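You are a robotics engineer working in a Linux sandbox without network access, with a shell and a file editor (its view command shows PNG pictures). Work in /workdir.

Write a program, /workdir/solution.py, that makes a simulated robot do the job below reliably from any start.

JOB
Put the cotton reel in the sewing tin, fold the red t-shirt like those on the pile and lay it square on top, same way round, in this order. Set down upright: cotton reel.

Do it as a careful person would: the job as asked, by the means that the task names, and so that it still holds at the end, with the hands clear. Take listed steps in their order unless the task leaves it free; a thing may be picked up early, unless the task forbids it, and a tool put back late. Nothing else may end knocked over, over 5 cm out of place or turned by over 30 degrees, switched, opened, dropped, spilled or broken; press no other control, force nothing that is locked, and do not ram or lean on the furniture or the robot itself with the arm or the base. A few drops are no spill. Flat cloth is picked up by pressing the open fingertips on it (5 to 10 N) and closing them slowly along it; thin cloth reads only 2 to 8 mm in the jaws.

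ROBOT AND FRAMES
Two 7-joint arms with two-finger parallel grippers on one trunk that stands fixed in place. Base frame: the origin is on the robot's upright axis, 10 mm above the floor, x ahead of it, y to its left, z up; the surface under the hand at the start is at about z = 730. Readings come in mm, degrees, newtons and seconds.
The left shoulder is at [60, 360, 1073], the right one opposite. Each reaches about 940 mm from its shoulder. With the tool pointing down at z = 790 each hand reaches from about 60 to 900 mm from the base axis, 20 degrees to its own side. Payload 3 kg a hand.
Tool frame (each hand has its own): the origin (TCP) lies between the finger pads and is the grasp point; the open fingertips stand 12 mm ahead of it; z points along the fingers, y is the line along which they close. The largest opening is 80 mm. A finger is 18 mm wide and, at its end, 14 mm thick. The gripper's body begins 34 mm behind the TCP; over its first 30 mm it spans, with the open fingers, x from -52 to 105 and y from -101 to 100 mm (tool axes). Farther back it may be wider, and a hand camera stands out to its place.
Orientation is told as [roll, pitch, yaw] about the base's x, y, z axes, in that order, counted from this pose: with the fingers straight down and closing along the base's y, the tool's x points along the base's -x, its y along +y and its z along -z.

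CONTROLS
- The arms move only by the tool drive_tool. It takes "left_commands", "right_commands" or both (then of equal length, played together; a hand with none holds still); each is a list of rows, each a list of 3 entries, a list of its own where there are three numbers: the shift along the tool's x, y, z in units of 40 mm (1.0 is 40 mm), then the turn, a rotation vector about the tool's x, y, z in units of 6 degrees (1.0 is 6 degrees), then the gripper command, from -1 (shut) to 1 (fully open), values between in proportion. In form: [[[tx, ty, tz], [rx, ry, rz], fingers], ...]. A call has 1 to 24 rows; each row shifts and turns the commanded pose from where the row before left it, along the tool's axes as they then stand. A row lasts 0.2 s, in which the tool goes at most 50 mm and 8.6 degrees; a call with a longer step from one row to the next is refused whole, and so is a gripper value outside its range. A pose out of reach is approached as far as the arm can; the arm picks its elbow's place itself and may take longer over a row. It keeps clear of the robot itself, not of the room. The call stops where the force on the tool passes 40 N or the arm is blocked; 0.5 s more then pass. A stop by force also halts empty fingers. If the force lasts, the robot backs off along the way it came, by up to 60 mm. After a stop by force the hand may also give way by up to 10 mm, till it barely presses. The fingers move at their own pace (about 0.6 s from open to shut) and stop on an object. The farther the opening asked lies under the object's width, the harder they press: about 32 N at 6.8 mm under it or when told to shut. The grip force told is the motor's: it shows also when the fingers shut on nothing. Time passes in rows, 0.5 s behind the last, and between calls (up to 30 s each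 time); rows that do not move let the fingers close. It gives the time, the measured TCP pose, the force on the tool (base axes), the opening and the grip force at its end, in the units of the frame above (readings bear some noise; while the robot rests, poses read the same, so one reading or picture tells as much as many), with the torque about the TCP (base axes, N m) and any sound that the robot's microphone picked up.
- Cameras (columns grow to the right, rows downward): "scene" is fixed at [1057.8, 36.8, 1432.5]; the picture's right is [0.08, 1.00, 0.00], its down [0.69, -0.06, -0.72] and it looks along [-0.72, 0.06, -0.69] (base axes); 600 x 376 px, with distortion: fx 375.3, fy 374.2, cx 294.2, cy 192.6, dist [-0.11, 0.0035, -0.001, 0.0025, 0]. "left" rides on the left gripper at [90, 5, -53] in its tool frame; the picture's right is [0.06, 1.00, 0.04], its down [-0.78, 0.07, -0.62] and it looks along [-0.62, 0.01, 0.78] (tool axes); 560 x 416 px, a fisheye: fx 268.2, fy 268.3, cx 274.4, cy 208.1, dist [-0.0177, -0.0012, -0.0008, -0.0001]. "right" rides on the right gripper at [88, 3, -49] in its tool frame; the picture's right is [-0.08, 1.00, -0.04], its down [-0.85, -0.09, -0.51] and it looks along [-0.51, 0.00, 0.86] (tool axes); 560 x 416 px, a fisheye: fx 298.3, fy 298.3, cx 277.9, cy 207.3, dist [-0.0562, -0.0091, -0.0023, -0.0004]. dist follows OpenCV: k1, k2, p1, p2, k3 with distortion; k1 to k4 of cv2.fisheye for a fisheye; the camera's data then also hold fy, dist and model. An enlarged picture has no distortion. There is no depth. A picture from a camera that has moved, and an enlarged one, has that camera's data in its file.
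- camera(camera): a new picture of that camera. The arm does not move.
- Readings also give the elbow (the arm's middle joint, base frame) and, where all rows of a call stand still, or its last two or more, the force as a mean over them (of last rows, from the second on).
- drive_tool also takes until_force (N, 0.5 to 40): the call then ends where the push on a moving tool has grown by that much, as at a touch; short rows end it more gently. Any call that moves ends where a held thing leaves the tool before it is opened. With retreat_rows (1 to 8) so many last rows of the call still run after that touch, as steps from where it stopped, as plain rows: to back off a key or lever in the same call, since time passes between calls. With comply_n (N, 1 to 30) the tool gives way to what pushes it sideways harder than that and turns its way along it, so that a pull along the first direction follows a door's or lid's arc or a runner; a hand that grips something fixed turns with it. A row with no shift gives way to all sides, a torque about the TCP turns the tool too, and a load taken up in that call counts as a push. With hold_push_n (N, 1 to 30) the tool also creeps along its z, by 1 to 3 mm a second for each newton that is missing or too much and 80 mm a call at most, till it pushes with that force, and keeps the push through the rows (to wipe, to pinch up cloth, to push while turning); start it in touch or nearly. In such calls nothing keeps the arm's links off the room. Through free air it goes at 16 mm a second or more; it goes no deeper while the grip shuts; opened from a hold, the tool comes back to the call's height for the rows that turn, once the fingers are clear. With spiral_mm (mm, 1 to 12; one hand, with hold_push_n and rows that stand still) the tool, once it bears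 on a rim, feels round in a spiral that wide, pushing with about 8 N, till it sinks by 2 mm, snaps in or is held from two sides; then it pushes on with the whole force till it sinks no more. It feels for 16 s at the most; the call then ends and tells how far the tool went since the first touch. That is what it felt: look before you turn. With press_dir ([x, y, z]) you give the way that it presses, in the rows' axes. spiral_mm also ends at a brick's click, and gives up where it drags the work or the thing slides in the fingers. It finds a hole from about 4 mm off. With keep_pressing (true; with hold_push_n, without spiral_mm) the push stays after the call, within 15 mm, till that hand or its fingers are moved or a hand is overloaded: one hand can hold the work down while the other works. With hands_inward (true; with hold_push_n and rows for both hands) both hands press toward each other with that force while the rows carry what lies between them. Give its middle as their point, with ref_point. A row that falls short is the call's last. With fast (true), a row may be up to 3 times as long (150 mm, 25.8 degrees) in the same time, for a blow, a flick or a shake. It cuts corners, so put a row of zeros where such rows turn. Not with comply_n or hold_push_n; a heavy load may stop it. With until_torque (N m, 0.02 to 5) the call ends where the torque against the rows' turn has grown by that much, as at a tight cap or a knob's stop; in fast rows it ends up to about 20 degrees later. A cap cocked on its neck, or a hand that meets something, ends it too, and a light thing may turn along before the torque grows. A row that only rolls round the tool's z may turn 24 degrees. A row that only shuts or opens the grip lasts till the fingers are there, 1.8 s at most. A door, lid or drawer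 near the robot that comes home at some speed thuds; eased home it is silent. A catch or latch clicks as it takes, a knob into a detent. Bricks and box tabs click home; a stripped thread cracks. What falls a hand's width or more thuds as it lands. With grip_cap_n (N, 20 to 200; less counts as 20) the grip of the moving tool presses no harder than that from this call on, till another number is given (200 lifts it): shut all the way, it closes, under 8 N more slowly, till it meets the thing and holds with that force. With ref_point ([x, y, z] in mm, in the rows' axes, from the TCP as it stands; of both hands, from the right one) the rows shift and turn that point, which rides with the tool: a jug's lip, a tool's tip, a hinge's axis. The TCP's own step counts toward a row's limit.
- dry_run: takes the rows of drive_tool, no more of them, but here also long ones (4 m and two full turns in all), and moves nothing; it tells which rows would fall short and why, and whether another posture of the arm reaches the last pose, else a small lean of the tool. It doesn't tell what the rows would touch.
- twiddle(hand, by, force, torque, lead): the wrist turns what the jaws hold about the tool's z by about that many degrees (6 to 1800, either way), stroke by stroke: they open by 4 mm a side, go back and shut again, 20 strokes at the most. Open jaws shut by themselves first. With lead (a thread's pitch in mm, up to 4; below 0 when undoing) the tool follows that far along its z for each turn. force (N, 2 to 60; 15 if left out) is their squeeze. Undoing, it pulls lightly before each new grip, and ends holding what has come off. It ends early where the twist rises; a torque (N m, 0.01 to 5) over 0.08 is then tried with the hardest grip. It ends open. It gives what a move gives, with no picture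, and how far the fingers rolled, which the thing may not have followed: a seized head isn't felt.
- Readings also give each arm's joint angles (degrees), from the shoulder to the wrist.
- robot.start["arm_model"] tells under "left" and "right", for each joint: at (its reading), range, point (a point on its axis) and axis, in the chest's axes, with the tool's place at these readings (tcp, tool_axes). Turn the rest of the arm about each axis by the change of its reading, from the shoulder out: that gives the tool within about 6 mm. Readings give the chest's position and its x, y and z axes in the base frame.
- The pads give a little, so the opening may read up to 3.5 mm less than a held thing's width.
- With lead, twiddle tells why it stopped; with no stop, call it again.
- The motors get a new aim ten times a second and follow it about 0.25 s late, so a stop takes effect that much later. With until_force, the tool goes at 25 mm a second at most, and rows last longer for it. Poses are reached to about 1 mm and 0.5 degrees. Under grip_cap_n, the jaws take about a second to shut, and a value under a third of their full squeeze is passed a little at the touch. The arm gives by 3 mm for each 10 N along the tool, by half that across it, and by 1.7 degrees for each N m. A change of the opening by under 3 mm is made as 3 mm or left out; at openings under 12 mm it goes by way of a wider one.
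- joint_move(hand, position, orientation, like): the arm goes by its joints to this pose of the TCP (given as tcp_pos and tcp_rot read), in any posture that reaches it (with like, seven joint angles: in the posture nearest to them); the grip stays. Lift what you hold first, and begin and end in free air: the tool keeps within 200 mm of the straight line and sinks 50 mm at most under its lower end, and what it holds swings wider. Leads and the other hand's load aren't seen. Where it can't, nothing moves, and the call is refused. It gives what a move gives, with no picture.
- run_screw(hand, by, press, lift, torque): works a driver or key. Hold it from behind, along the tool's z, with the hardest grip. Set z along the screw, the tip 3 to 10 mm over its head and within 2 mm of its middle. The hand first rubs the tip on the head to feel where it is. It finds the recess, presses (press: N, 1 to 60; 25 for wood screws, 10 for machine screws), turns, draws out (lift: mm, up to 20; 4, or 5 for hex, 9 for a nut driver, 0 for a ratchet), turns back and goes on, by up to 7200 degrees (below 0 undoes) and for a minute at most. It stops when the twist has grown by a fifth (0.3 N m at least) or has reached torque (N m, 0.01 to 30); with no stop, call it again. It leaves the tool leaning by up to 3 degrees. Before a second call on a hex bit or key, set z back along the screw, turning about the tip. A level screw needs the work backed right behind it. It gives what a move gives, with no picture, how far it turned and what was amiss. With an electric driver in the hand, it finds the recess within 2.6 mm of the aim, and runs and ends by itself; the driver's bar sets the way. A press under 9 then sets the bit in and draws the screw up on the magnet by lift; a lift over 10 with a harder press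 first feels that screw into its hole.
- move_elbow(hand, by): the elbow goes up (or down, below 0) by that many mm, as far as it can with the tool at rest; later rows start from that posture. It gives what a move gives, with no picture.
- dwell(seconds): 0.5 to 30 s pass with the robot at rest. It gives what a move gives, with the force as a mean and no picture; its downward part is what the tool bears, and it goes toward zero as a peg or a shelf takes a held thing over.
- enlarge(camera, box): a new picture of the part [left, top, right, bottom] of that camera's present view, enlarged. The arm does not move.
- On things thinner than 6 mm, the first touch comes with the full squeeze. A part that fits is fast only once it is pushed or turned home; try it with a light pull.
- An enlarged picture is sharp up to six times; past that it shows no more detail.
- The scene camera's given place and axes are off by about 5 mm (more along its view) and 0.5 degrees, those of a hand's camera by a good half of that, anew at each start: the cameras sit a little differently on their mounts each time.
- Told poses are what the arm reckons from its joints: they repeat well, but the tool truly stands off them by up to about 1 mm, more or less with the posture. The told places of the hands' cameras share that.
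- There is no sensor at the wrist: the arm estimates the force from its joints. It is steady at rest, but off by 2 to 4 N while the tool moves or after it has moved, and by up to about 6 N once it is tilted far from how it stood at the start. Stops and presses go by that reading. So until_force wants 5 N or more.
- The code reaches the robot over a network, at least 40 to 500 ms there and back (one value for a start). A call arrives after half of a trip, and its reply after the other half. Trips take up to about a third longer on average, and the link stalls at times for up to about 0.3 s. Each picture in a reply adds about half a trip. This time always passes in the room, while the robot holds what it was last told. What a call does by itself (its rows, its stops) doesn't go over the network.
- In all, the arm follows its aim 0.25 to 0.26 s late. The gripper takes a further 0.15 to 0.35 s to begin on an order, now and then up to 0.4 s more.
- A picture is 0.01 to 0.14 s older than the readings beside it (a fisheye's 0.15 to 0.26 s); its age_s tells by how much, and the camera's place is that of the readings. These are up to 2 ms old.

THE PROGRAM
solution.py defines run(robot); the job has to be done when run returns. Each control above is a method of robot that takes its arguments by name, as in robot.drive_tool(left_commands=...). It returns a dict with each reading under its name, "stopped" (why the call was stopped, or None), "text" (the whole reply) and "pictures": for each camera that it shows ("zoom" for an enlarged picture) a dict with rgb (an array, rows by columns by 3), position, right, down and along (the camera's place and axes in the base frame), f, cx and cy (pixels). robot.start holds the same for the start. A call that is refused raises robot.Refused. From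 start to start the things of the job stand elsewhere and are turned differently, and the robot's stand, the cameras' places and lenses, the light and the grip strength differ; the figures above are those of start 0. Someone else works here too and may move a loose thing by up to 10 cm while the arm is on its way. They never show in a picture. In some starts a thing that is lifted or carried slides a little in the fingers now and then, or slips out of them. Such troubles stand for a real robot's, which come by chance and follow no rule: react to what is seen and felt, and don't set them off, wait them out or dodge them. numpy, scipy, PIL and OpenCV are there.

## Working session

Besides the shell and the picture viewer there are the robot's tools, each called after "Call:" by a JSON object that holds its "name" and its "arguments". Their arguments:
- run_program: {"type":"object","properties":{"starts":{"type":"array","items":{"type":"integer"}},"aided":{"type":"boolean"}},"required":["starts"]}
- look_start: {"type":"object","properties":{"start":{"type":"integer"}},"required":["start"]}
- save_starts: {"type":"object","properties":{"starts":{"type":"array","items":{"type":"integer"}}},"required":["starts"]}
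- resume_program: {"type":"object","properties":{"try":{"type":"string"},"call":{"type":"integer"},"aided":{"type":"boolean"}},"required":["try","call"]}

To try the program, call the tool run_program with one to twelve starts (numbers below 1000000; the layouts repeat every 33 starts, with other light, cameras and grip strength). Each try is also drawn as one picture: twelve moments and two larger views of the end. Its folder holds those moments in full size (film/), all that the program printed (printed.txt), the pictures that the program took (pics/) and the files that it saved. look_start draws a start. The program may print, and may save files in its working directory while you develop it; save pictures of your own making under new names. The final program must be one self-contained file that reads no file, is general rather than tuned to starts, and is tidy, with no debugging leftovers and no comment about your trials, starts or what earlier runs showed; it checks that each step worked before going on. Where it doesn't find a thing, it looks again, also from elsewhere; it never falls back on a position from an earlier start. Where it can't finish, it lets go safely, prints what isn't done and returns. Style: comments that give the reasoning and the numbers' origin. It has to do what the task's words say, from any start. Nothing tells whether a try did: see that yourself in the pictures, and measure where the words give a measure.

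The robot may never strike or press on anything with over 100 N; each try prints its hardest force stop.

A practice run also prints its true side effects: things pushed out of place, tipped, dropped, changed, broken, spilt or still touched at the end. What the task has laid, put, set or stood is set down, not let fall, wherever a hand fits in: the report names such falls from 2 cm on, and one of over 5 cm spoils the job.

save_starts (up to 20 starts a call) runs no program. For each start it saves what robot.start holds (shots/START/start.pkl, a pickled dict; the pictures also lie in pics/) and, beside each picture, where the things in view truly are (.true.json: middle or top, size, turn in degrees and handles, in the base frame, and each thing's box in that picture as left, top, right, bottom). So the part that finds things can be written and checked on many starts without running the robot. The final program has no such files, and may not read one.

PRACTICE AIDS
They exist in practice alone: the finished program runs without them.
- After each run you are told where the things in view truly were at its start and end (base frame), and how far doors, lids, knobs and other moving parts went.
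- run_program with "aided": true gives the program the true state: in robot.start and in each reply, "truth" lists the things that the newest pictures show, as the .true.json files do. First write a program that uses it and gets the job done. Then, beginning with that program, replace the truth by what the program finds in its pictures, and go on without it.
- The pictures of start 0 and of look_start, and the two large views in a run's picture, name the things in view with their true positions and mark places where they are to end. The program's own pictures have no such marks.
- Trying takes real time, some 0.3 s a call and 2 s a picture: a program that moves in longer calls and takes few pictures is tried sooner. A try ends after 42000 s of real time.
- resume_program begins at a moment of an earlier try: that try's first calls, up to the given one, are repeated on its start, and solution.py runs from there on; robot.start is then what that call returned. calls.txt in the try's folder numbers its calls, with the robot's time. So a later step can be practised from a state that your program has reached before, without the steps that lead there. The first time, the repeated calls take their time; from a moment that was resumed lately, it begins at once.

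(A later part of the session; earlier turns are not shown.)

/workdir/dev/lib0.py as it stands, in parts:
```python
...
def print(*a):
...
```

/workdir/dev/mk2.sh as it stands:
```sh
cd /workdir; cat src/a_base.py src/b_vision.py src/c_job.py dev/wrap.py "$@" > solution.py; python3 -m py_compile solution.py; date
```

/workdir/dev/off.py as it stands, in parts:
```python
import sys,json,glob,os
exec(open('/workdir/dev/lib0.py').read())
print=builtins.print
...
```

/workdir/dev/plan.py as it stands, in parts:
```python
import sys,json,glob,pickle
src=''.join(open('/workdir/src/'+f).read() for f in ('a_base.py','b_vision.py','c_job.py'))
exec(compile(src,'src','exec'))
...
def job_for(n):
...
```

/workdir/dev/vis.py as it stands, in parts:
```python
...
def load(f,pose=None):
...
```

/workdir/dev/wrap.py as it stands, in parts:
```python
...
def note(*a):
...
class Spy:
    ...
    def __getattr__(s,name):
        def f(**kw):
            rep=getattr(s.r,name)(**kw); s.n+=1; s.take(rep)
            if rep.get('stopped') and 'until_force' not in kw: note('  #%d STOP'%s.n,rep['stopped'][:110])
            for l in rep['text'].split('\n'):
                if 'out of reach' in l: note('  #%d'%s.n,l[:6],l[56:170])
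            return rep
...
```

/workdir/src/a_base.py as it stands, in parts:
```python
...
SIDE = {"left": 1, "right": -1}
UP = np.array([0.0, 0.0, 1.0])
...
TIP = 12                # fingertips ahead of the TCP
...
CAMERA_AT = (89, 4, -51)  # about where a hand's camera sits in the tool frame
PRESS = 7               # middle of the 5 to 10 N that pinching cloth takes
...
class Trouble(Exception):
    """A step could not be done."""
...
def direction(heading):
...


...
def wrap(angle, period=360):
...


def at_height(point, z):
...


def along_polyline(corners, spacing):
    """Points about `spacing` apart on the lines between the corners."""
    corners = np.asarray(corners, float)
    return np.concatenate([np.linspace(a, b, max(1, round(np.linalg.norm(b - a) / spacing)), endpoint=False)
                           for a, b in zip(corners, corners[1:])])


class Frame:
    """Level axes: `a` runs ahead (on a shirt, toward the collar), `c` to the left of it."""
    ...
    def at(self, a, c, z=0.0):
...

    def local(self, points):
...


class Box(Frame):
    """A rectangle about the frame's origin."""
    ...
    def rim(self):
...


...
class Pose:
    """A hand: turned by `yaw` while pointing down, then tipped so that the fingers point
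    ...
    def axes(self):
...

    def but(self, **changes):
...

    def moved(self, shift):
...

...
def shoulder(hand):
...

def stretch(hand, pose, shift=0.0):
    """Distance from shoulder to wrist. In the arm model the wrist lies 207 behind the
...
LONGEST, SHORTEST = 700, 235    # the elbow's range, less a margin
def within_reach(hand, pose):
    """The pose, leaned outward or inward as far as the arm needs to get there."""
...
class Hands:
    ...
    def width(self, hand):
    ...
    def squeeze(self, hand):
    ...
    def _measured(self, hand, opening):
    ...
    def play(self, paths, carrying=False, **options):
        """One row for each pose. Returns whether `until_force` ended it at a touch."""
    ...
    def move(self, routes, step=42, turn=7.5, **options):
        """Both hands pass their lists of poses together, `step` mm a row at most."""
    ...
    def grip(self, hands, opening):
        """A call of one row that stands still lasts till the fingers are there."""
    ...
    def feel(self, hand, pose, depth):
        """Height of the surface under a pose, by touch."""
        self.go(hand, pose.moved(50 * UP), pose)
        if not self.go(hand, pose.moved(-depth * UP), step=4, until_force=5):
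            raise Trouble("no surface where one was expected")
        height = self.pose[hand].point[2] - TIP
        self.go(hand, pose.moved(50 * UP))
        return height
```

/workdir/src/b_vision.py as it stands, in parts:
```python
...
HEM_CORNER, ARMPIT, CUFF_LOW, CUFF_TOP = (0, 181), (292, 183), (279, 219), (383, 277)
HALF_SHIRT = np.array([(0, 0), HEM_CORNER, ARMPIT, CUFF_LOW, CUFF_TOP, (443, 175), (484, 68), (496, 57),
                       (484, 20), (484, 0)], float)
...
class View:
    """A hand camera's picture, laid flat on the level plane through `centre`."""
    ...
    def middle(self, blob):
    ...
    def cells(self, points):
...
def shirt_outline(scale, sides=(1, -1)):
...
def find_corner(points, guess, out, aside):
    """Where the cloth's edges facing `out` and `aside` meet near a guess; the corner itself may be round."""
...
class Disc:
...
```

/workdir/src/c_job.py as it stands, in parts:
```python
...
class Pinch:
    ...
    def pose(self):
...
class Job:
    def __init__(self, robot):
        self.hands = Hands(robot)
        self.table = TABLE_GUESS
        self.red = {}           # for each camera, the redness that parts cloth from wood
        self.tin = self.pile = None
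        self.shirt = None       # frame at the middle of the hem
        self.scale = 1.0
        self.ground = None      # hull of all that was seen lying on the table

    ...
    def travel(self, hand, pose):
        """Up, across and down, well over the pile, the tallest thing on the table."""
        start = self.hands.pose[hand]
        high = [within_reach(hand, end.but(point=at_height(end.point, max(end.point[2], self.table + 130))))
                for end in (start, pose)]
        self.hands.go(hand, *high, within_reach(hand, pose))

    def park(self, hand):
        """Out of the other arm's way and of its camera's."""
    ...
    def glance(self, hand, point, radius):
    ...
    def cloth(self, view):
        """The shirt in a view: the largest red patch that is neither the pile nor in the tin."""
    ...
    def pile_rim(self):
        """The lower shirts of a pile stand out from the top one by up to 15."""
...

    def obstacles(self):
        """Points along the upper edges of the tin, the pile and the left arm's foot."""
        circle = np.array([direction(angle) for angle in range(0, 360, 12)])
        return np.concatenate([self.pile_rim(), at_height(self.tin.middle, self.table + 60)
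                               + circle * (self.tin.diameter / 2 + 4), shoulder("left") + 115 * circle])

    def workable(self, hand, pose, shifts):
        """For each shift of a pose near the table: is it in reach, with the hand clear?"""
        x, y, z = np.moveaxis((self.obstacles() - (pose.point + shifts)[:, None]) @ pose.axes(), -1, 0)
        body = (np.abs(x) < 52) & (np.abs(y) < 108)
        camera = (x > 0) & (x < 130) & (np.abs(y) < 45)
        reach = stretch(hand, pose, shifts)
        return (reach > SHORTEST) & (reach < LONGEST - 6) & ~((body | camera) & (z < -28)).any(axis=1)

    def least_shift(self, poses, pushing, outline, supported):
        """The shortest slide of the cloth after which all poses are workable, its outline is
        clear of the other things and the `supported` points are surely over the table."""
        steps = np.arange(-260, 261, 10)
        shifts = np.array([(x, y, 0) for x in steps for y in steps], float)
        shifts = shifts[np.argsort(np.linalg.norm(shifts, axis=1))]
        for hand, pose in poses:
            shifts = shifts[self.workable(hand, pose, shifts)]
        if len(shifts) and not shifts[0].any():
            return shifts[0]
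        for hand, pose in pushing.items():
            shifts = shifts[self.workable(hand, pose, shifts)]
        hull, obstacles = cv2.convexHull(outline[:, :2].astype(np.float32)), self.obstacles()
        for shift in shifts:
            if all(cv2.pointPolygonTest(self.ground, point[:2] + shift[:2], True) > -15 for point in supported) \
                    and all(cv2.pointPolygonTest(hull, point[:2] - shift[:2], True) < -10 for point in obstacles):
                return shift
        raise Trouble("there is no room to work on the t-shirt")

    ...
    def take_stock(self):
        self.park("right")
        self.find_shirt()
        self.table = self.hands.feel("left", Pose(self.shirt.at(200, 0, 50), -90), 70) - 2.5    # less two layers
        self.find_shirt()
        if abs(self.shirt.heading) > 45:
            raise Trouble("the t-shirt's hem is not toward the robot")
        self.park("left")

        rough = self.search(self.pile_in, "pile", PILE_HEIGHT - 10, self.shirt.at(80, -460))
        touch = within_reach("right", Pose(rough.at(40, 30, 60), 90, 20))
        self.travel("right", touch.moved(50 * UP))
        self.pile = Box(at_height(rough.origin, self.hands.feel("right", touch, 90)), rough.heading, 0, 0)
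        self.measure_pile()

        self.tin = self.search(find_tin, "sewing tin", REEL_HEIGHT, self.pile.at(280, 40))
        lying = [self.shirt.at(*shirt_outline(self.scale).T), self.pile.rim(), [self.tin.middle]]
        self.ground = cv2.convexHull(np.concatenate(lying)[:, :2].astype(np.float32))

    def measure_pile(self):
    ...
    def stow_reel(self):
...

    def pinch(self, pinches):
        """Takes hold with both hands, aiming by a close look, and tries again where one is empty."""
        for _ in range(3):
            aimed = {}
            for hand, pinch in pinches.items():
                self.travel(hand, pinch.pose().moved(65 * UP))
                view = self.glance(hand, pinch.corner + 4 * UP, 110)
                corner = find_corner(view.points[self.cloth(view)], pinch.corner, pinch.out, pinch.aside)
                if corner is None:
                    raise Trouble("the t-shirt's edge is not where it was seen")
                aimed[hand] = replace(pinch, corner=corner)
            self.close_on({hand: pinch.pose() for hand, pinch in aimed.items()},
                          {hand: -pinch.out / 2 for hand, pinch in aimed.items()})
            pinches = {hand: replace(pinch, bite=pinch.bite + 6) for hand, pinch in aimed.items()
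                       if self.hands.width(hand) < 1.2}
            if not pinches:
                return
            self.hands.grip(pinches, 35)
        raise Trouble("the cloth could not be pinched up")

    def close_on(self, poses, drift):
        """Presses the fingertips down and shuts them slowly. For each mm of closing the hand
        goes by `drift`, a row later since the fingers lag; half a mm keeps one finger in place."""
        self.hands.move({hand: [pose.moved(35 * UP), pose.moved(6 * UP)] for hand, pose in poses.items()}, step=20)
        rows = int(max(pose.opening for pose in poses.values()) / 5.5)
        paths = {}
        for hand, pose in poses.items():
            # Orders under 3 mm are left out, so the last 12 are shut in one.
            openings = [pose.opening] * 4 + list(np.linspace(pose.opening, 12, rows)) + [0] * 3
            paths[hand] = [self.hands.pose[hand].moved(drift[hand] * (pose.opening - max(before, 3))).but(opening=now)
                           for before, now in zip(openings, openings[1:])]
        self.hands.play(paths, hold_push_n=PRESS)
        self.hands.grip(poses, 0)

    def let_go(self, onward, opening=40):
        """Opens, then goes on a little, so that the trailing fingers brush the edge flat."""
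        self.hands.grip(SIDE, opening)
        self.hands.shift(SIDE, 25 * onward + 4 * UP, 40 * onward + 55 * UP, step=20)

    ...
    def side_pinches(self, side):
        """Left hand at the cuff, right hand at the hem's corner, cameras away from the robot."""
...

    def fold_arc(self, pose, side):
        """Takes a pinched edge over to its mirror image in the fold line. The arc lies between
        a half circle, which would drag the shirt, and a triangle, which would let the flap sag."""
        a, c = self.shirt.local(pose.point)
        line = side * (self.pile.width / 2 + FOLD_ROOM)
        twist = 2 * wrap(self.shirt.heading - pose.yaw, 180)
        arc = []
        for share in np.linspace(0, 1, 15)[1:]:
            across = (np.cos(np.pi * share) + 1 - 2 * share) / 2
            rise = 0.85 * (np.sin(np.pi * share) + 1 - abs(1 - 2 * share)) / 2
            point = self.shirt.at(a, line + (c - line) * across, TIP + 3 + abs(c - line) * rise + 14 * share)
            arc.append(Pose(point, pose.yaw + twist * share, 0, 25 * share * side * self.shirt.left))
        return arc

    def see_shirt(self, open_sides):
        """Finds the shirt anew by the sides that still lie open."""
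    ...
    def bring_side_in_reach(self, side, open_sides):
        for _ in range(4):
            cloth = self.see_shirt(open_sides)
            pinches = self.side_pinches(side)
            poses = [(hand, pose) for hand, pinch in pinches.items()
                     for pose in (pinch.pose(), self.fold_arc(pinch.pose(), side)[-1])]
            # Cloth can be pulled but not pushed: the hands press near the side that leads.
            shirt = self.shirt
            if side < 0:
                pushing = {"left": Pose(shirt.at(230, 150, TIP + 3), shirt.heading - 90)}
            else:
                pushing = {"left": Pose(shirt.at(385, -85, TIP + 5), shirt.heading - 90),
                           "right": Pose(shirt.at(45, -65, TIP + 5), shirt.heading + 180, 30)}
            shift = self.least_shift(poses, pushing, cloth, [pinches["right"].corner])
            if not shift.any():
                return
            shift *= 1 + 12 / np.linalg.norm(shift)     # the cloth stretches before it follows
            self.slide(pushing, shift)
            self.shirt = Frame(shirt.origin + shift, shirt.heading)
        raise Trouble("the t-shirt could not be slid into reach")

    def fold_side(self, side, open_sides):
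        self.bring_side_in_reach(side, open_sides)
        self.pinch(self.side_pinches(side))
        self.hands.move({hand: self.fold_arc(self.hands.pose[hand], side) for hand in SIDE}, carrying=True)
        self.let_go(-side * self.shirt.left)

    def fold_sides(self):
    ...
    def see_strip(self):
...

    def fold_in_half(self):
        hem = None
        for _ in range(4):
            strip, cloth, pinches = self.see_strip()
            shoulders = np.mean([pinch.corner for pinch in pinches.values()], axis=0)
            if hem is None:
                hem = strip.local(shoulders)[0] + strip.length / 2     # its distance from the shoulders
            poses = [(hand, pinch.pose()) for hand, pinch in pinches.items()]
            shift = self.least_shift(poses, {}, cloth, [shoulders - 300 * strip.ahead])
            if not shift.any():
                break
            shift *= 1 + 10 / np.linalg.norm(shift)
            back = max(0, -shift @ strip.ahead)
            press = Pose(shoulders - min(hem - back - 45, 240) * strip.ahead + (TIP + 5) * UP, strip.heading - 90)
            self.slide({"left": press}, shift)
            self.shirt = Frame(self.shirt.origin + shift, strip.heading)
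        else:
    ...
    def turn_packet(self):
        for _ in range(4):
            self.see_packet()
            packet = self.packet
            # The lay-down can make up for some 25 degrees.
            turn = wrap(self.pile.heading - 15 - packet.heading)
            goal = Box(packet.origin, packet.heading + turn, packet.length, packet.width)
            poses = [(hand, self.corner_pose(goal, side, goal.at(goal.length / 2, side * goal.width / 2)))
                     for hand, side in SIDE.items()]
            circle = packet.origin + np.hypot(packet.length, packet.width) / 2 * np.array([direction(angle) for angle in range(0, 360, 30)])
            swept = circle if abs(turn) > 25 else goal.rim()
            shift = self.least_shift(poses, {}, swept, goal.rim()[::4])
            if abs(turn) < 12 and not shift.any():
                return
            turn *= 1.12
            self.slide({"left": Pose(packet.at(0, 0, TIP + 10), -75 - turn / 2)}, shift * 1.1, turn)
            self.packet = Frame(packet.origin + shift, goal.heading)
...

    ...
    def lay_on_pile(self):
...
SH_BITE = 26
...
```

```bash
cd /workdir && cat runs/021_start0/log.txt | cut -c1-600
```

```text
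A 0.0/22 0.0/23 0.0/25 0.0/26 0.0/25 0.0/25 0.0/25 0.0/24 0.0/25 0.0/25 0.0/24 0.0/24
B 0.0/25 0.0/25 0.0/25 0.0/25 0.0/25 0.0/25 0.0/25 0.0/24 0.0/25 0.0/25 0.0/25 0.0/25
C 0.0/25 0.0/26 0.0/25 0.0/26 0.0/25 0.0/25 0.0/25 0.0/25 0.0/25 0.0/25 0.0/25 0.0/25
D 0.0/25 0.0/26 0.0/26 0.0/25 0.0/25 0.0/25 0.0/26 0.0/25 0.0/25 0.0/25 0.0/25 0.0/25
G 0.0/25 0.0/25 0.0/25 0.0/25 0.0/25 0.0/25 0.0/25 0.0/25 0.0/26 0.0/24 0.0/25 0.0/25
H 0.0/25 0.0/25 0.0/25 0.0/25 0.0/25 0.0/25 0.0/25 0.0/25 0.0/25 0.0/25 0.0/25 0.0/26
I 0.0/25 0.0/25 0.0/25 0.0/25 0.0/22 0.0/23 0.0/25 0.0/25 0.0/24 0.0/25 0.0/25 0.0/25
F 0.0/25 0.0/24 0.0/26 0.0/25 0.0/25 0.0/25 0.0/25 0.0/25 0.0/25 0.0/25 0.0/25 0.0/25
-10 200 180: 205: 230: 255: 280: 305: 330: 355:4a 380:4a
-10 240 180: 205: 230: 255: 280: 305: 330: 355: 380:
-10 280 180: 205: 230: 255: 280: 305: 330: 355: 380:
-10 320 180: 205: 230: 255: 280: 305: 330: 355: 380:
16 200 180: 205: 230: 255: 280: 305: 330:4a 355:4a 380:4a
16 240 180: 205: 230: 255: 280: 305: 330: 355: 380:4a
16 280 180: 205: 230: 255: 280: 305: 330: 355: 380:
16 320 180: 205: 230: 255: 280: 305: 330: 355: 380:6r
right hand would fall short: row 6 (row 6: the arm is stretched; short by 22.0 mm and 0.0 degrees; another posture of the arm reaches the last pose)
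real 196.6
```

```bash
cd /workdir && grep -h "^T" runs/018_*/printed.txt | grep -o "^T [0-9]\|w[0-9.]* [0-9.]* g[0-9]*" | tr '\n' ' ' | sed 's/T /\n/g' | sort | awk '{k=$1; a[k]=a[k]" "$3"/"substr($4,2)","$6"/"substr($7,2)} END{for(k in a) print k,a[k]}'
```

```text
(no output)
```

```bash
cd /workdir && ls runs/018_start*/ | head -12; cat runs/018_*/log.txt | grep "^T" | grep -o "^T [0-9]\|w[0-9.]* [0-9.]* g[0-9]*" | tr '\n' ' ' | sed 's/T /\n/g' | sort | awk '{k=$1; a[k]=a[k]" "$3"/"substr($4,2)","$6"/"substr($7,2)} END{for(k in a) print k,a[k]}'
```

```text
runs/018_start0/:
calls.txt
film
film.png
log.txt
pics
printed.txt
solution.py

runs/018_start1/:
calls.txt
film
4  1.9/32,2.2/26 2.0/35,2.0/35 2.0/21,3.2/4 2.4/16,2.2/16 2.4/20,4.1/10 2.4/22,4.1/7 2.8/6,3.5/36 2.9/12,3.6/7 3.1/6,2.5/29 3.1/9,4.1/6 3.1/8,4.3/9 3.1/6,3.7/19
  /,/
5  3.1/31,3.1/30 3.1/35,3.5/35 3.2/21,3.8/21 3.4/18,5.8/3 3.4/35,3.8/8 3.4/6,3.1/31 3.6/26,3.8/7 3.7/29,3.4/27 3.6/16,4.1/17 3.8/16,3.6/17 4.1/23,3.6/27 4.3/9,4.3/30
6  1.9/23,3.4/30 2.1/28,1.8/31 2.4/18,3.1/22 2.4/20,2.7/19 2.4/29,1.9/16 2.4/35,3.4/22 2.5/21,3.2/21 2.5/27,3.1/25 2.5/30,3.4/27 2.5/31,2.9/31 2.8/15,3.1/35 3.8/21,3.2/21
7  1.9/24,2.2/23 2.2/21,2.5/21 2.2/29,3.7/30 2.2/31,1.8/21 2.2/31,2.5/31 2.4/21,2.7/22 2.4/22,2.7/30 2.4/25,2.5/30 2.5/35,2.4/16 2.5/14,2.0/16 3.0/8,2.5/35 3.1/21,2.3/21
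0  2.2/28,3.4/31 2.4/25,2.5/27 2.4/35,2.2/35 2.4/33,3.7/11 2.5/19,3.1/23 2.5/24,2.4/31 2.5/31,2.4/29 2.5/16,3.1/15 2.5/16,3.4/21 2.7/15,2.5/17 2.8/23,3.7/27 4.1/21,3.1/20
1  2.4/36,3.5/35 2.5/20,5.8/2 2.5/23,3.1/31 2.5/26,1.9/31 2.5/30,3.4/30 2.5/35,2.5/35 2.5/22,2.9/15 3.1/24,4.0/27 3.1/32,3.5/29 3.8/30,3.1/25 4.0/21,3.2/21 2.5/19,3.9/14
2  2.4/27,3.5/35 2.5/27,3.0/31 2.5/27,3.0/31 2.7/16,3.5/20 2.7/30,2.9/32 2.8/22,3.1/27 2.8/22,3.2/22 2.8/24,3.4/24 3.5/35,3.6/35 3.6/31,3.2/26 3.8/19,4.0/21 5.9/2,3.4/21
3  2.4/31,3.8/31 2.5/30,2.5/28 2.5/32,3.1/33 2.5/33,3.2/35 2.6/36,3.2/35 2.5/26,3.4/21 2.7/15,4.8/14 2.8/27,3.4/24 3.1/21,3.4/28 3.2/17,4.0/21 3.4/21,4.3/21 2.8/15,3.8/23
```

```bash
cd /workdir && cat > dev/m_k2.py <<'E'
@guarded
def run(job):
    H=job.hands; R=H.robot
    job.take_stock(); job.stow_reel(); job.see_shirt((1,-1))
    st=lambda:' '.join('%.1f/%.0f'%(H.width(h),H.squeeze(h)) for h in SIDE)+' |'
    for i in range(12):
        lean=(0,15,28)[i%3]; var=i//3
        pin=job.side_pinches(-1); poses={}
        for hand,p in pin.items():
            ln=lean*p.aside if hand=='left' else 0*p.aside
            q=p.pose(); q=q.but(lean=q.lean+ln); job.travel(hand,q.moved(65*UP))
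            v=job.glance(hand,p.corner+4*UP,110); p=replace(p,corner=find_corner(v.points[job.cloth(v)],p.corner,p.out,p.aside)); q=p.pose(); poses[hand]=q.but(lean=q.lean+ln)
        H.move({h:[p.moved(35*UP),p.moved(6*UP)] for h,p in poses.items()},step=20)
        tail={0:[0]*3,1:[12],2:[6,0,0,0],3:[0]*3}[var]
        op=[34]*4+list(np.linspace(34,12,6))+tail
        kw=dict(grip_cap_n=200) if var==3 else {}
        H.play({h:[H.pose[h].moved(-pin[h].out/2*(34-max(b,3))).but(opening=n) for b,n in zip(op,op[1:])] for h in SIDE},hold_push_n=7,**kw); o=[st()]
        if i in(0,3): note(H.reading['text'][:700])
        H.grip(SIDE,0); o+=[st()]
        if min(H.squeeze(h) for h in SIDE)<12:
            H.reading=R.dwell(seconds=1); o+=['dwell',st()]
            H.grip(SIDE,7); o+=[st()]; H.grip(SIDE,0); o+=[st()]
        P=dict(H.pose); z=[round(P[h].point[2]-job.table,1) for h in SIDE]
        H.move({h:[P[h].moved(50*UP-15*pin[h].out)] for h in SIDE},step=20); o+=['up',st()]
        note(var,lean,*z,*o)
        H.move({h:[P[h].moved(8*UP+8*pin[h].out)] for h in SIDE},step=20); H.grip(SIDE,45)
        H.move({h:[H.pose[h].moved(20*pin[h].out),H.pose[h].moved(25*pin[h].out+50*UP)] for h in SIDE},step=20)
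E
bash dev/mk2.sh dev/m_k2.py
```

```text
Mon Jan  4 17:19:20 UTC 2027
```

Call:
{"name": "run_program", "arguments": {"starts": [1,9,13], "aided": true}}

```text
start 1: the program ran to its end; ended at 140 s after 70 calls; force stops 0; side effects: none; picture: runs/022_start1/film.png
truly, at the start (base frame, mm): cotton reel middle [342.0, -21.0, 769.0], turned 152.0 degrees; sewing tin top [673.0, -219.0, 749.0], turned -19.0 degrees; red t-shirt middle [579.0, 242.0, 747.0], its own corners (two of the hem, then the upper outer ends) [[337.0, 36.0, 747.0], [303.0, 399.0, 748.0], [680.0, 527.0, 748.0], [730.0, -20.0, 748.0]], the middle of its top edge [802.0, 262.0, 747.0], 100% lying open; folded red t-shirt middle [440.0, -224.0, 797.0], turned -80.0 degrees; folded red t-shirt middle [441.0, -219.0, 776.0], turned -79.0 degrees; sewing tin middle [673.0, -219.0, 770.0], turned -19.0 degrees; folded red t-shirt middle [449.0, -226.0, 755.0], turned -82.0 degrees
truly, at the end (base frame, mm): cotton reel middle [671.0, -220.0, 773.0], turned 152.0 degrees; sewing tin top [673.0, -219.0, 749.0], turned -19.0 degrees; red t-shirt middle [577.0, 227.0, 747.0], its own corners (two of the hem, then the upper outer ends) [[341.0, 29.0, 755.0], [304.0, 385.0, 747.0], [682.0, 510.0, 747.0], [724.0, -32.0, 751.0]], the middle of its top edge [800.0, 244.0, 747.0], 100% lying open; sewing tin middle [673.0, -219.0, 770.0], turned -19.0 degrees; folded red t-shirt middle [440.0, -224.0, 797.0], turned -80.0 degrees; folded red t-shirt middle [441.0, -219.0, 776.0], turned -79.0 degrees; folded red t-shirt middle [449.0, -226.0, 755.0], turned -82.0 degrees

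start 9: the program ran to its end; ended at 120 s after 70 calls; force stops 0; side effects: none; picture: runs/022_start9/film.png
truly, at the start (base frame, mm): cotton reel middle [550.0, -40.0, 757.0], turned 41.0 degrees; sewing tin top [795.0, -135.0, 735.0], turned 2.0 degrees; red t-shirt middle [584.0, 280.0, 734.0], its own corners (two of the hem, then the upper outer ends) [[373.0, 42.0, 733.0], [289.0, 397.0, 734.0], [643.0, 577.0, 734.0], [771.0, 43.0, 734.0]], the middle of its top edge [801.0, 332.0, 733.0], 100% lying open; folded red t-shirt middle [528.0, -228.0, 783.0], turned -76.0 degrees; folded red t-shirt middle [529.0, -226.0, 763.0], turned -75.0 degrees; folded red t-shirt middle [534.0, -232.0, 742.0], turned -78.0 degrees; sewing tin middle [795.0, -135.0, 755.0], turned 2.0 degrees
truly, at the end (base frame, mm): cotton reel middle [798.0, -136.0, 761.0], turned 40.0 degrees; sewing tin top [795.0, -135.0, 735.0], turned 2.0 degrees; red t-shirt middle [583.0, 267.0, 734.0], its own corners (two of the hem, then the upper outer ends) [[376.0, 46.0, 744.0], [288.0, 384.0, 735.0], [645.0, 563.0, 735.0], [763.0, 31.0, 737.0]], the middle of its top edge [800.0, 317.0, 733.0], 100% lying open; sewing tin middle [795.0, -135.0, 755.0], turned 2.0 degrees; folded red t-shirt middle [528.0, -228.0, 783.0], turned -76.0 degrees; folded red t-shirt middle [529.0, -225.0, 763.0], turned -75.0 degrees; folded red t-shirt middle [534.0, -232.0, 742.0], turned -78.0 degrees

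start 13: the program ran to its end; ended at 131 s after 70 calls; force stops 0; side effects: none; picture: runs/022_start13/film.png
truly, at the start (base frame, mm): cotton reel middle [302.0, 31.0, 773.0], turned 27.0 degrees; sewing tin top [666.0, -46.0, 752.0], turned 41.0 degrees; red t-shirt middle [510.0, 371.0, 750.0], its own corners (two of the hem, then the upper outer ends) [[310.0, 125.0, 750.0], [210.0, 476.0, 750.0], [557.0, 670.0, 751.0], [707.0, 142.0, 751.0]], the middle of its top edge [725.0, 433.0, 750.0], 100% lying open; folded red t-shirt middle [438.0, -116.0, 800.0], turned -82.0 degrees; sewing tin middle [666.0, -46.0, 772.0], turned 41.0 degrees; folded red t-shirt middle [438.0, -115.0, 779.0], turned -81.0 degrees; folded red t-shirt middle [443.0, -122.0, 758.0], turned -84.0 degrees
truly, at the end (base frame, mm): cotton reel middle [666.0, -51.0, 777.0], turned 28.0 degrees; sewing tin top [666.0, -46.0, 752.0], turned 41.0 degrees; red t-shirt middle [514.0, 356.0, 750.0], its own corners (two of the hem, then the upper outer ends) [[313.0, 123.0, 757.0], [216.0, 466.0, 751.0], [567.0, 654.0, 750.0], [702.0, 128.0, 756.0]], the middle of its top edge [729.0, 412.0, 750.0], 100% lying open; sewing tin middle [666.0, -46.0, 772.0], turned 41.0 degrees; folded red t-shirt middle [438.0, -116.0, 800.0], turned -82.0 degrees; folded red t-shirt middle [438.0, -115.0, 779.0], turned -81.0 degrees; folded red t-shirt middle [443.0, -122.0, 758.0], turned -84.0 degrees
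```

```bash
cd /workdir && cat runs/022_start1/log.txt | cut -c1-400; grep -h "^[0-3] " runs/022_start{9,13}/log.txt
```

```text
#0-19 t41 take_stock 745.6 100.6 pile [ 437. -227.  807.] h8.4 228x206 tin [ 671. -222.  794.] 115.4
#19-36 t70 stow_reel
#36-39 t77 see_shirt [318. 220. 746.] 5.6
     own [[1, -185, 1], [3, 180, 2], [390, 270, 2], [387, -279, 2]] neck [486, -5, 1] cor [[390, 270], [3, 180], [1, -185], [387, -279]] top 6
clock: 93.2
left_tcp_pos: [703.5, -2.6, 758.6]
left_tcp_rot: [-2.9, 0.1, 156.3]
left_ft_force: [-0.6, -3.5, 5.7]
left_torque: [0.18, -0.17, 0.02]
left_gripper_width: 2.9
left_grasp_force: 6.6
left_joint angles: [14.3, 61.9, 22.0, 72.6, -29.0, 51.2, -159.5]
left_elbow: [357.0, 251.9, 1154.8]
right_tcp_pos: [350.3, 54.3, 759.5]
right_tcp_rot: [-3.0, 0.0, -174.7]
right_ft_force: [0.0, -2.2, 5.2]
right_torque: [0.01, -0.04, 0.1]
right_gripper_width: 3.1
right_grasp_force: 4.3
right_joint angles: [51.7, 29.0, 3.0, 135.1, 2.4, 13.7, -133.4]
right_elbow: [196.1, -181.0, 1309.1]
left joints allow a turn about the tool's z of: [60.0, -310.0]
right joints allow a turn about the tool's z of: [300.0, -1
0 0 13.4 14.1 2.9/7 3.1/4 | 2.9/6 3.1/4 | dwell 2.9/7 3.1/4 | 7.4/0 7.2/0 | 2.5/16 2.3/17 | up 2.5/17 2.2/16 |
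0 15 14.9 14.1 2.5/8 2.7/7 | 2.5/8 2.7/8 | dwell 2.5/8 2.7/8 | 6.7/0 7.4/0 | 2.3/20 2.5/16 | up 2.2/19 2.5/17 |
  #70 right  n: row 3 (row 3: the arm would meet the other arm; short by 8.0 mm and 0.0 degrees)
, line 977, in run
    q=p.pose(); q=q.but(lean=q.lean+ln); job.travel(hand,q.moved(65*UP))
                                         ~~~~~~~~~~^^^^^^^^^^^^^^^^^^^^^
  File "solution.py", line 497, in travel
    self.hands.go(hand, *high, within_reach(hand, pose))
    ~~~~~~~~~~~~~^^^^^^^^^^^^^^^^^^^^^^^^^^^^^^^^^^^^^^^
  File "solution.py", line 233, in go
    return self.move({hand: poses}, **options)
           ~~~~~~~~~^^^^^^^^^^^^^^^^^^^^^^^^^^
  File "solution.py", line 230, in move
    return self.play(paths, **options)
           ~~~~~~~~~^^^^^^^^^^^^^^^^^^
  File "solution.py", line 213, in play
    raise Trouble("a pose was out of reach")
<run_path>.Trouble: a pose was out of reach

real 390.8
0 0 13.9 13.7 2.4/41 3.1/6 | 2.4/41 3.1/7 | dwell 2.4/41 3.1/6 | 6.6/0 7.3/0 | 2.4/37 2.4/31 | up 2.4/38 2.4/31 |
0 15 15.6 13.4 2.8/10 3.5/7 | 2.8/9 3.5/8 | dwell 2.8/10 3.5/8 | 7.3/0 6.6/0 | 2.4/32 2.8/38 | up 2.1/32 2.8/38 |
0 0 15.2 14.9 3.3/7 3.0/3 | 3.3/7 3.0/4 | dwell 3.3/7 3.0/3 | 6.3/0 6.6/0 | 2.7/23 2.4/21 | up 2.7/23 2.4/22 |
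0 15 15.9 14.2 3.6/4 2.4/23 | 3.6/4 2.4/23 | dwell 3.6/4 2.4/23 | 6.3/0 6.9/1 | 2.7/23 2.4/20 | up 2.4/22 2.4/20 |
```

```bash
cd /workdir && cat > dev/ed.py <<'E'
def sub(p,*pairs):
    p='/workdir/src/'+p if '/' not in p else p
    s=open(p).read()
    for a,b in zip(pairs[::2],pairs[1::2]):
        assert s.count(a)==1,(s.count(a),a)
        s=s.replace(a,b)
    open(p,'w').write(s)
def fn(p,name,new):
    """replace a def (method or function) by new text"""
    import re
    p='/workdir/src/'+p if '/' not in p else p
    L=open(p).read().split('\n')
    I=[i for i,l in enumerate(L) if re.match(r'\s*(def|class) %s\b'%name,l)]; assert len(I)==1,(name,I)
    i=I[0]; ind=len(L[i])-len(L[i].lstrip()); j=i+1
    while j<len(L) and (not L[j].strip() or len(L[j])-len(L[j].lstrip())>ind): j+=1
    while not L[j-1].strip(): j-=1
    if not new: j+=1
    L[i:j]=new.strip('\n').split('\n') if new else []
    open(p,'w').write('\n'.join(L))
E
python3 - <<'E'
import sys; sys.path.insert(0,'/workdir/dev')
from ed import *
C='c_job.py'
fn(C,'pose','''
    def pose(self, hand):
        opening = self.bite + 16
        point = self.corner - self.inset * self.aside + (opening / 2 - self.bite) * self.out
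        # 3 degrees lower the outer fingertip by the cloth's thickness, onto the table.
        upright = Pose(point + (TIP + 3) * UP, self.yaw, opening, -3 * self.out)
        # A lean along the edge adds reach and leaves both fingertips down.
        outward = self.aside * np.sign(self.aside @ (point - shoulder(hand)))
        leaning = [upright.but(lean=upright.lean + lean * outward) for lean in range(0, 15, 2)]
        return next((pose for pose in leaning if stretch(hand, pose) < LONGEST - 20), leaning[-1])
''')
sub(C,'self.table + 130))))','self.table + 105))))','Up, across and down, well over','Up, across and down, a few cm over')
fn(C,'obstacles','''
    def obstacles(self):
        """Points along the upper edges of the pile and the tin."""
        return np.concatenate([self.pile_rim(), circle(at_height(self.tin.middle, self.table + 60),
                                                       self.tin.diameter / 2 + 4)])
''')
sub('a_base.py','def along_polyline','''def circle(middle, radius):
    return middle + radius * np.array([direction(angle) for angle in range(0, 360, 12)])


def along_polyline''')
sub(C,'''        return (reach > SHORTEST) & (reach < LONGEST - 6) & ~((body | camera) & (z < -28)).any(axis=1)
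''','''        # Nearer to the other shoulder than this, the wrist meets that arm.
        apart = np.linalg.norm((pose.point + shifts - shoulder(hand) * (1, -1, 1))[:, :2], axis=1) > 255
        return (reach > SHORTEST) & (reach < LONGEST - 6) & apart & ~((body | camera) & (z < -28)).any(axis=1)
''')
fn(C,'least_shift','''
    def least_shift(self, poses, pushing, cloth):
        """The shortest slide of the cloth after which all poses are workable and it lies clear
        of the other things. Sliding toward the table's edge counts double, and is limited."""
        hull, obstacles = cv2.convexHull(cloth[:, :2].astype(np.float32)), self.obstacles()

        def room(shift):
            return -max(cv2.pointPolygonTest(hull, point[:2] - shift[:2], True) for point in obstacles)

        def all_workable(poses, shifts):
            return np.all([self.workable(hand, pose, shifts) for hand, pose in poses], axis=0)

        if all_workable(poses, np.zeros((1, 3))):
            return np.zeros(3)
        grid = Frame(np.zeros(3), 0).at(*np.mgrid[-240:161:10, -340:201:10])
        fine = all_workable([*poses, *pushing.items()], grid.reshape(-1, 3)).reshape(grid.shape[:2])
        # The cloth follows only roughly, so the slide aims well inside what would do.
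        shifts = grid[ndimage.distance_transform_edt(fine) > 1.5]
        least_room = min(room(np.zeros(3)), 15)
        for shift in sorted(shifts, key=lambda shift: np.hypot(max(shift[0], -2 * shift[0]), shift[1])):
            if room(shift) >= least_room:
                return shift
        raise Trouble("there is no room to work on the t-shirt")
''')
sub(C,'self.travel(hand, pinch.pose().moved(65 * UP))','self.travel(hand, pinch.pose(hand).moved(65 * UP))',
 '{hand: pinch.pose() for hand, pinch in aimed.items()}','{hand: pinch.pose(hand) for hand, pinch in aimed.items()}',
 '''        self.hands.play(paths, hold_push_n=PRESS)
        self.hands.grip(poses, 0)
''','''        self.hands.play(paths, hold_push_n=PRESS)
        # Shut while pressing, the fingers may stop short of their full squeeze. The pleat
        # stays between them while they are eased a little and shut anew.
        weak = [hand for hand in poses if self.hands.squeeze(hand) < 14]
        self.hands.grip(weak, 7)
        self.hands.grip(weak, 0)
''',
 'def fold_arc(self, pose, side):','def fold_arc(self, hand, pose, side):',
 '''            arc.append(Pose(point, pose.yaw + twist * share, 0, 25 * share * side * self.shirt.left))
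''','''            lean = (1 - share) * pose.lean + 25 * share * side * self.shirt.left
            arc.append(within_reach(hand, Pose(point, pose.yaw + twist * share, 0, lean)))
''',
 'self.fold_arc(self.hands.pose[hand], side)','self.fold_arc(hand, self.hands.pose[hand], side)',
 '''            poses = [(hand, pose) for hand, pinch in pinches.items()
                     for pose in (pinch.pose(), self.fold_arc(pinch.pose(), side)[-1])]
''','''            poses = [(hand, pinch.pose(hand)) for hand, pinch in pinches.items()]
''',
 'self.least_shift(poses, pushing, cloth, [pinches["right"].corner])','self.least_shift(poses, pushing, cloth)',
 'poses = [(hand, pinch.pose()) for','poses = [(hand, pinch.pose(hand)) for',
 'self.least_shift(poses, {}, cloth, [shoulders - 300 * strip.ahead])','self.least_shift(poses, {}, cloth)',
 '''        lying = [self.shirt.at(*shirt_outline(self.scale).T), self.pile.rim(), [self.tin.middle]]
        self.ground = cv2.convexHull(np.concatenate(lying)[:, :2].astype(np.float32))
''','''        self.near_edge = self.shirt.at(*shirt_outline(self.scale).T)[:, 0].min()
''',
 'self.ground = None      # hull of all that was seen lying on the table','self.near_edge = None   # the table reaches at least this near to the robot',
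 '''            circle = packet.origin + np.hypot(packet.length, packet.width) / 2 * np.array([direction(angle) for angle in range(0, 360, 30)])
            swept = circle if abs(turn) > 25 else goal.rim()
            shift = self.least_shift(poses, {}, swept, goal.rim()[::4])
''','''            swept = circle(packet.origin, np.hypot(packet.length, packet.width) / 2) if abs(turn) > 25 else goal.rim()
            shift = self.least_shift(poses, {}, swept)
''')
sub('a_base.py','step=4, until_force=5','step=2.5, until_force=5')
sub(C,'step=4, until_force=5','step=2.5, until_force=5')
sub('/workdir/dev/wrap.py',"note('  #%d'%s.n,l[:6],l[56:170])","note('  #%d'%s.n,l[:6],l[56:170],rep[l.split()[0]+'_joint angles'])",
  "if rep.get('stopped') and 'until_force' not in kw: note('  #%d STOP'%s.n,rep['stopped'][:110])","if rep.get('stopped') and ('until_force' not in kw or 'grow' not in rep['stopped']): note('  #%d STOP'%s.n,rep['stopped'][:110])")
E
python3 - <<'E'
import pickle
s=pickle.load(open('/workdir/shots/0/start.pkl','rb'))
for j in s['arm_model']['left']['joints'] if 'joints' in s['arm_model']['left'] else s['arm_model']['left'].items(): print(j)
E
```

```text
('at', [0.72, -14.26, 4.68, 143.87, 1.49, 50.37, 4.3])
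('range', [[-164.0, 164.0], [-99.0, 99.0], [-164.0, 164.0], [6.0, 174.0], [-164.0, 164.0], [-33.0, 179.0], [-209.0, 119.0]])
('point', [[60.0, 360.0, 0.0], [60.0, 360.0, 0.0], [-17.8, 361.0, 306.3], [61.8, 353.3, 326.5], [408.9, 325.0, 145.0], [408.9, 325.0, 145.0], [496.6, 318.4, 38.0]])
('axis', [[0.0, 0.0, -1.0], [0.0126, 0.9999, 0.0], [0.2463, -0.0031, -0.9692], [0.0916, 0.9956, 0.0201], [-0.7678, 0.0577, 0.6381], [0.075, 0.9972, 0.0], [0.0004, 0.0, 1.0]])
('slides', [False, False, False, False, False, False, False])
('tcp', [496.6, 318.4, -62.0])
('tool_axes', [[-1.0, 0.0, 0.0004], [0.0, 1.0, 0.0], [-0.0004, 0.0, -1.0]])
```

```bash
cd /workdir && python3 - <<'E'
import sys; sys.path.insert(0,'/workdir/dev')
from ed import *
C='c_job.py'
fn(C,'fold_in_half','''
    def bring_shoulders_in_reach(self):
        for _ in range(4):
            strip, cloth, pinches = self.see_strip()
            shoulders = np.mean([pinch.corner for pinch in pinches.values()], axis=0)
            self.shirt = Frame(shoulders - SHOULDER * self.scale * strip.ahead, strip.heading)
            shift = self.least_shift([(hand, pinch.pose(hand)) for hand, pinch in pinches.items()], {}, cloth)
            if not shift.any():
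                return pinches
            self.slide_shirt({"left": Pose(self.shirt.at(255, 0, TIP + 5), strip.heading - 90)}, shift)
        raise Trouble("the t-shirt could not be slid into reach")

    def fold_in_half(self):
        self.pinch(self.bring_shoulders_in_reach())
        held = self.between_hands(self.shirt.heading)
        hem = SH_BITE - SHOULDER * self.scale
        # Lifting draws the hem along, back onto the table: a hanging cloth's curve takes
        # up about 105 of its length at a height of 200, and one more for each mm above that.
        pull = max(self.near_edge, 330) - held.at(hem, 0)[0]
        pull = max(pull, 20)
        back, height = max(0, 105 - pull), 200 + max(0, pull - 105)
        hem += pull
        self.carry(held, [(-0.1 * back, 55, 0), (-back / 2, 140, 8), (-back, height, 12), (hem + 265, 205, 15)])
        view = self.glance("left", held.at(hem + 50, 0, 3), 220)
        a, c = held.local(view.points[self.cloth(view)])
        end = np.percentile(a[(np.abs(c) < 70) & (a < hem + 150)], 0.5)
        note("hem", pull, hem, end)
        self.carry(held, [(end + 235, 205, 15), (end + 165, 165, 20), (end + 100, 105, 25), (end + 62, 60, 25),
                          (end + SH_BITE + 4, 36, 25)])
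        self.let_go(-held.ahead)
        self.packet = Frame(held.at(end + 120, 0), held.heading + 180)

    def between_hands(self, heading):
        return Frame(at_height(np.mean([pose.point for pose in self.hands.pose.values()], axis=0), self.table), heading)
''')
sub(C,'''            shift *= 1 + 12 / np.linalg.norm(shift)     # the cloth stretches before it follows
            self.slide(pushing, shift)
            self.shirt = Frame(shirt.origin + shift, shirt.heading)
''','''            self.slide_shirt(pushing, shift)
''','''    def pinch(self, pinches):''','''    def slide_shirt(self, pushing, shift):
        self.slide(pushing, shift * (1 + 15 / np.linalg.norm(shift)))   # it stretches before it follows
        self.shirt = Frame(self.shirt.origin + shift, self.shirt.heading)

    def pinch(self, pinches):''')
sub('b_vision.py','HALF_SHIRT = np','SHOULDER = 476      # from the hem to the shoulder line, where the hands take it\nHALF_SHIRT = np')
E
cat > dev/m_air.py <<'E'
LAY=%s
class Air(Job):
    def glance(s,hand,point,radius):
        v=View.__new__(View); v.cell=max(1.,radius/125); v.picture={'hand':hand}; v.eye=s.hands.pose[hand].point+s.hands.pose[hand].axes()@CAMERA_AT
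        st=np.arange(-radius,radius,v.cell); v.points=Frame(point,0).at(*np.meshgrid(st,st,indexing='ij')); v.seen=np.ones(v.points.shape[:2],bool)
        a,c=s.F.local(v.points)
        if s.stage<3:
            m=cv2.fillPoly(np.zeros(a.shape,np.uint8),[v.cells(s.F.at(*np.r_[HALF_SHIRT,HALF_SHIRT[::-1]*(1,-1)].T))[:,::-1].round().astype(np.int32)],1)>0
            if s.stage>0: m&=c>-105
            if s.stage>1: m&=c<105
        else: m=(abs(a)<120)&(abs(c)<105)&~((abs(a+60)<20)&(abs(c)<50))
        v.redness=m*1.; return v
    def close_on(s,poses,drift): s.hands.move({h:[p.moved(35*UP),p.but(opening=3)] for h,p in poses.items()})
    def slide(s,pushing,shift,turn=0.):
        super().slide(pushing,shift,turn); n=np.linalg.norm(shift)+1e-9; s.F=Frame(s.F.origin+shift*max(0,n-12)/n,s.F.heading+.87*turn)
    def fold_side(s,*a): super().fold_side(*a); s.stage+=1
    def fold_in_half(s):
        super().fold_in_half(); s.stage=3; s.F=Frame(s.packet.origin.copy(),s.packet.heading)
    def carry(s,*a,**k):
        if s.stage==2: s.F=Frame(s.F.at(max(0,max(330,s.near_edge)-s.F.origin[0]),0),s.F.heading)
        super().carry(*a,**k)
class NoPush(Spy):
    def __getattr__(s,name):
        f=Spy.__getattr__(s,name)
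        return lambda hold_push_n=None,**k:f(**k)
def run(robot):
    global tell
    tell=lambda *a:0
    j=Air(NoPush(robot)); me=[496,581,494].index(int(robot.start['left_tcp_pos'][0]))
    home={h:robot.start[h+'_joint angles'] for h in SIDE}
    for n in WHICH[me::3]:
        o,h,p,ph,t,td=LAY[n]; j.table=Z=[733,752,733][me]+66; j.red={'left':.5,'right':.5}; j.stage=0
        j.shirt=Frame(at_height(o,Z),h); j.F=Frame(at_height(o,Z),h); j.pile=Box(at_height(p,Z+60),ph,227,205); j.tin=Disc(at_height(t,Z+48),td,1,None); j.near_edge=j.shirt.at(*shirt_outline(1).T)[:,0].min()
        note('== LAYOUT',n)
        try: j.park('right'); j.park('left'); j.fold_sides(); j.fold_in_half(); j.lay_on_pile()
        except Exception as e:
            note('FAIL',n,repr(e),[f.name for f in traceback.extract_tb(e.__traceback__) if f.name!='g'][1:-2],[j.hands.pose[h].point for h in SIDE])
            for h in ('right','left','right'):
                try: j.hands.reading=robot.joint_move(hand=h,position=robot.start[h+'_tcp_pos'],orientation=[0,0,0],like=home[h])
                except robot.Refused as e: note('refused',h)
            j.hands.pose={h:j.hands._measured(h,80) for h in SIDE}
E
cat > dev/mkair.sh <<'E'
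cd /workdir; python3 - "$1" <<'F'
import sys; sys.path.insert(0,'dev')
from plan import *
L={}
for n in range(33):
    j=job_for(n); r=lambda v:np.round(v).astype(int).tolist()
    L[n]=(r(j.shirt.origin[:2]),r(j.shirt.heading),r(j.pile.origin[:2]),r(j.pile.heading),r(j.tin.middle[:2]),r(j.tin.diameter))
open('/tmp/air.py','w').write(open('dev/m_air.py').read().replace('LAY=%s','LAY=%s\nWHICH=%s'%(L,sys.argv[1])))
F
bash dev/mk2.sh /tmp/air.py
E
bash dev/mkair.sh "list(range(33))"
```

```text
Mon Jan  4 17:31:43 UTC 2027
```

Call:
{"name": "run_program", "arguments": {"starts": [0,3,5], "aided": true}}

```text
start 0: the program ran to its end; ended at 969 s after 355 calls; force stops 0; side effects: none; picture: runs/023_start0/film.png
truly, at the start (base frame, mm): cotton reel middle [302.0, 78.0, 756.0], turned 178.0 degrees; sewing tin top [670.0, -136.0, 735.0], turned -11.0 degrees; red t-shirt middle [649.0, 250.0, 733.0], its own corners (two of the hem, then the upper outer ends) [[392.0, 64.0, 732.0], [387.0, 428.0, 733.0], [772.0, 527.0, 733.0], [781.0, -22.0, 733.0]], the middle of its top edge [873.0, 254.0, 732.0], 100% lying open; sewing tin middle [670.0, -136.0, 757.0], turned -11.0 degrees; folded red t-shirt middle [434.0, -210.0, 782.0], turned -91.0 degrees; folded red t-shirt middle [432.0, -209.0, 761.0], turned -90.0 degrees; folded red t-shirt middle [437.0, -217.0, 741.0], turned -93.0 degrees
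truly, at the end (base frame, mm): cotton reel middle [302.0, 78.0, 756.0], turned 178.0 degrees; sewing tin top [670.0, -136.0, 735.0], turned -11.0 degrees; red t-shirt middle [649.0, 250.0, 733.0], its own corners (two of the hem, then the upper outer ends) [[392.0, 64.0, 732.0], [387.0, 428.0, 733.0], [772.0, 527.0, 733.0], [781.0, -22.0, 733.0]], the middle of its top edge [873.0, 254.0, 732.0], 100% lying open; sewing tin middle [670.0, -136.0, 757.0], turned -11.0 degrees; folded red t-shirt middle [434.0, -210.0, 782.0], turned -91.0 degrees; folded red t-shirt middle [432.0, -209.0, 761.0], turned -90.0 degrees; folded red t-shirt middle [437.0, -217.0, 741.0], turned -93.0 degrees

start 3: the program ran to its end; ended at 829 s after 285 calls; force stops 0; side effects: none; picture: runs/023_start3/film.png
truly, at the start (base frame, mm): cotton reel middle [422.0, 16.0, 772.0], turned 18.0 degrees; sewing tin top [813.0, -153.0, 754.0], turned 2.0 degrees; red t-shirt middle [687.0, 284.0, 752.0], its own corners (two of the hem, then the upper outer ends) [[399.0, 152.0, 751.0], [465.0, 511.0, 752.0], [862.0, 531.0, 752.0], [763.0, -8.0, 752.0]], the middle of its top edge [908.0, 244.0, 751.0], 100% lying open; folded red t-shirt middle [425.0, -160.0, 802.0], turned -105.0 degrees; sewing tin middle [813.0, -153.0, 774.0], turned 2.0 degrees; folded red t-shirt middle [422.0, -160.0, 781.0], turned -104.0 degrees; folded red t-shirt middle [426.0, -169.0, 760.0], turned -107.0 degrees
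truly, at the end (base frame, mm): cotton reel middle [422.0, 16.0, 772.0], turned 18.0 degrees; sewing tin top [813.0, -153.0, 754.0], turned 2.0 degrees; red t-shirt middle [687.0, 284.0, 752.0], its own corners (two of the hem, then the upper outer ends) [[399.0, 152.0, 751.0], [465.0, 511.0, 752.0], [862.0, 531.0, 752.0], [763.0, -8.0, 752.0]], the middle of its top edge [908.0, 244.0, 751.0], 100% lying open; folded red t-shirt middle [425.0, -160.0, 802.0], turned -105.0 degrees; sewing tin middle [813.0, -153.0, 774.0], turned 2.0 degrees; folded red t-shirt middle [422.0, -160.0, 781.0], turned -104.0 degrees; folded red t-shirt middle [426.0, -169.0, 760.0], turned -107.0 degrees

start 5: the program ran to its end; ended at 1182 s after 429 calls; force stops 0; side effects: none; picture: runs/023_start5/film.png
truly, at the start (base frame, mm): cotton reel middle [482.0, -18.0, 754.0], turned 27.0 degrees; sewing tin top [814.0, -182.0, 735.0], turned 24.0 degrees; red t-shirt middle [658.0, 271.0, 734.0], its own corners (two of the hem, then the upper outer ends) [[425.0, 56.0, 733.0], [376.0, 417.0, 734.0], [747.0, 560.0, 734.0], [821.0, 17.0, 734.0]], the middle of its top edge [880.0, 302.0, 733.0], 100% lying open; folded red t-shirt middle [529.0, -209.0, 783.0], turned -89.0 degrees; folded red t-shirt middle [527.0, -212.0, 762.0], turned -88.0 degrees; folded red t-shirt middle [533.0, -219.0, 742.0], turned -91.0 degrees; sewing tin middle [814.0, -182.0, 757.0], turned 24.0 degrees
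truly, at the end (base frame, mm): cotton reel middle [482.0, -18.0, 754.0], turned 27.0 degrees; sewing tin top [814.0, -182.0, 735.0], turned 24.0 degrees; red t-shirt middle [658.0, 271.0, 734.0], its own corners (two of the hem, then the upper outer ends) [[425.0, 56.0, 733.0], [376.0, 417.0, 734.0], [747.0, 560.0, 734.0], [821.0, 17.0, 734.0]], the middle of its top edge [880.0, 302.0, 733.0], 100% lying open; folded red t-shirt middle [529.0, -209.0, 783.0], turned -89.0 degrees; folded red t-shirt middle [527.0, -212.0, 762.0], turned -88.0 degrees; folded red t-shirt middle [533.0, -219.0, 742.0], turned -91.0 degrees; sewing tin middle [814.0, -182.0, 757.0], turned 24.0 degrees
```

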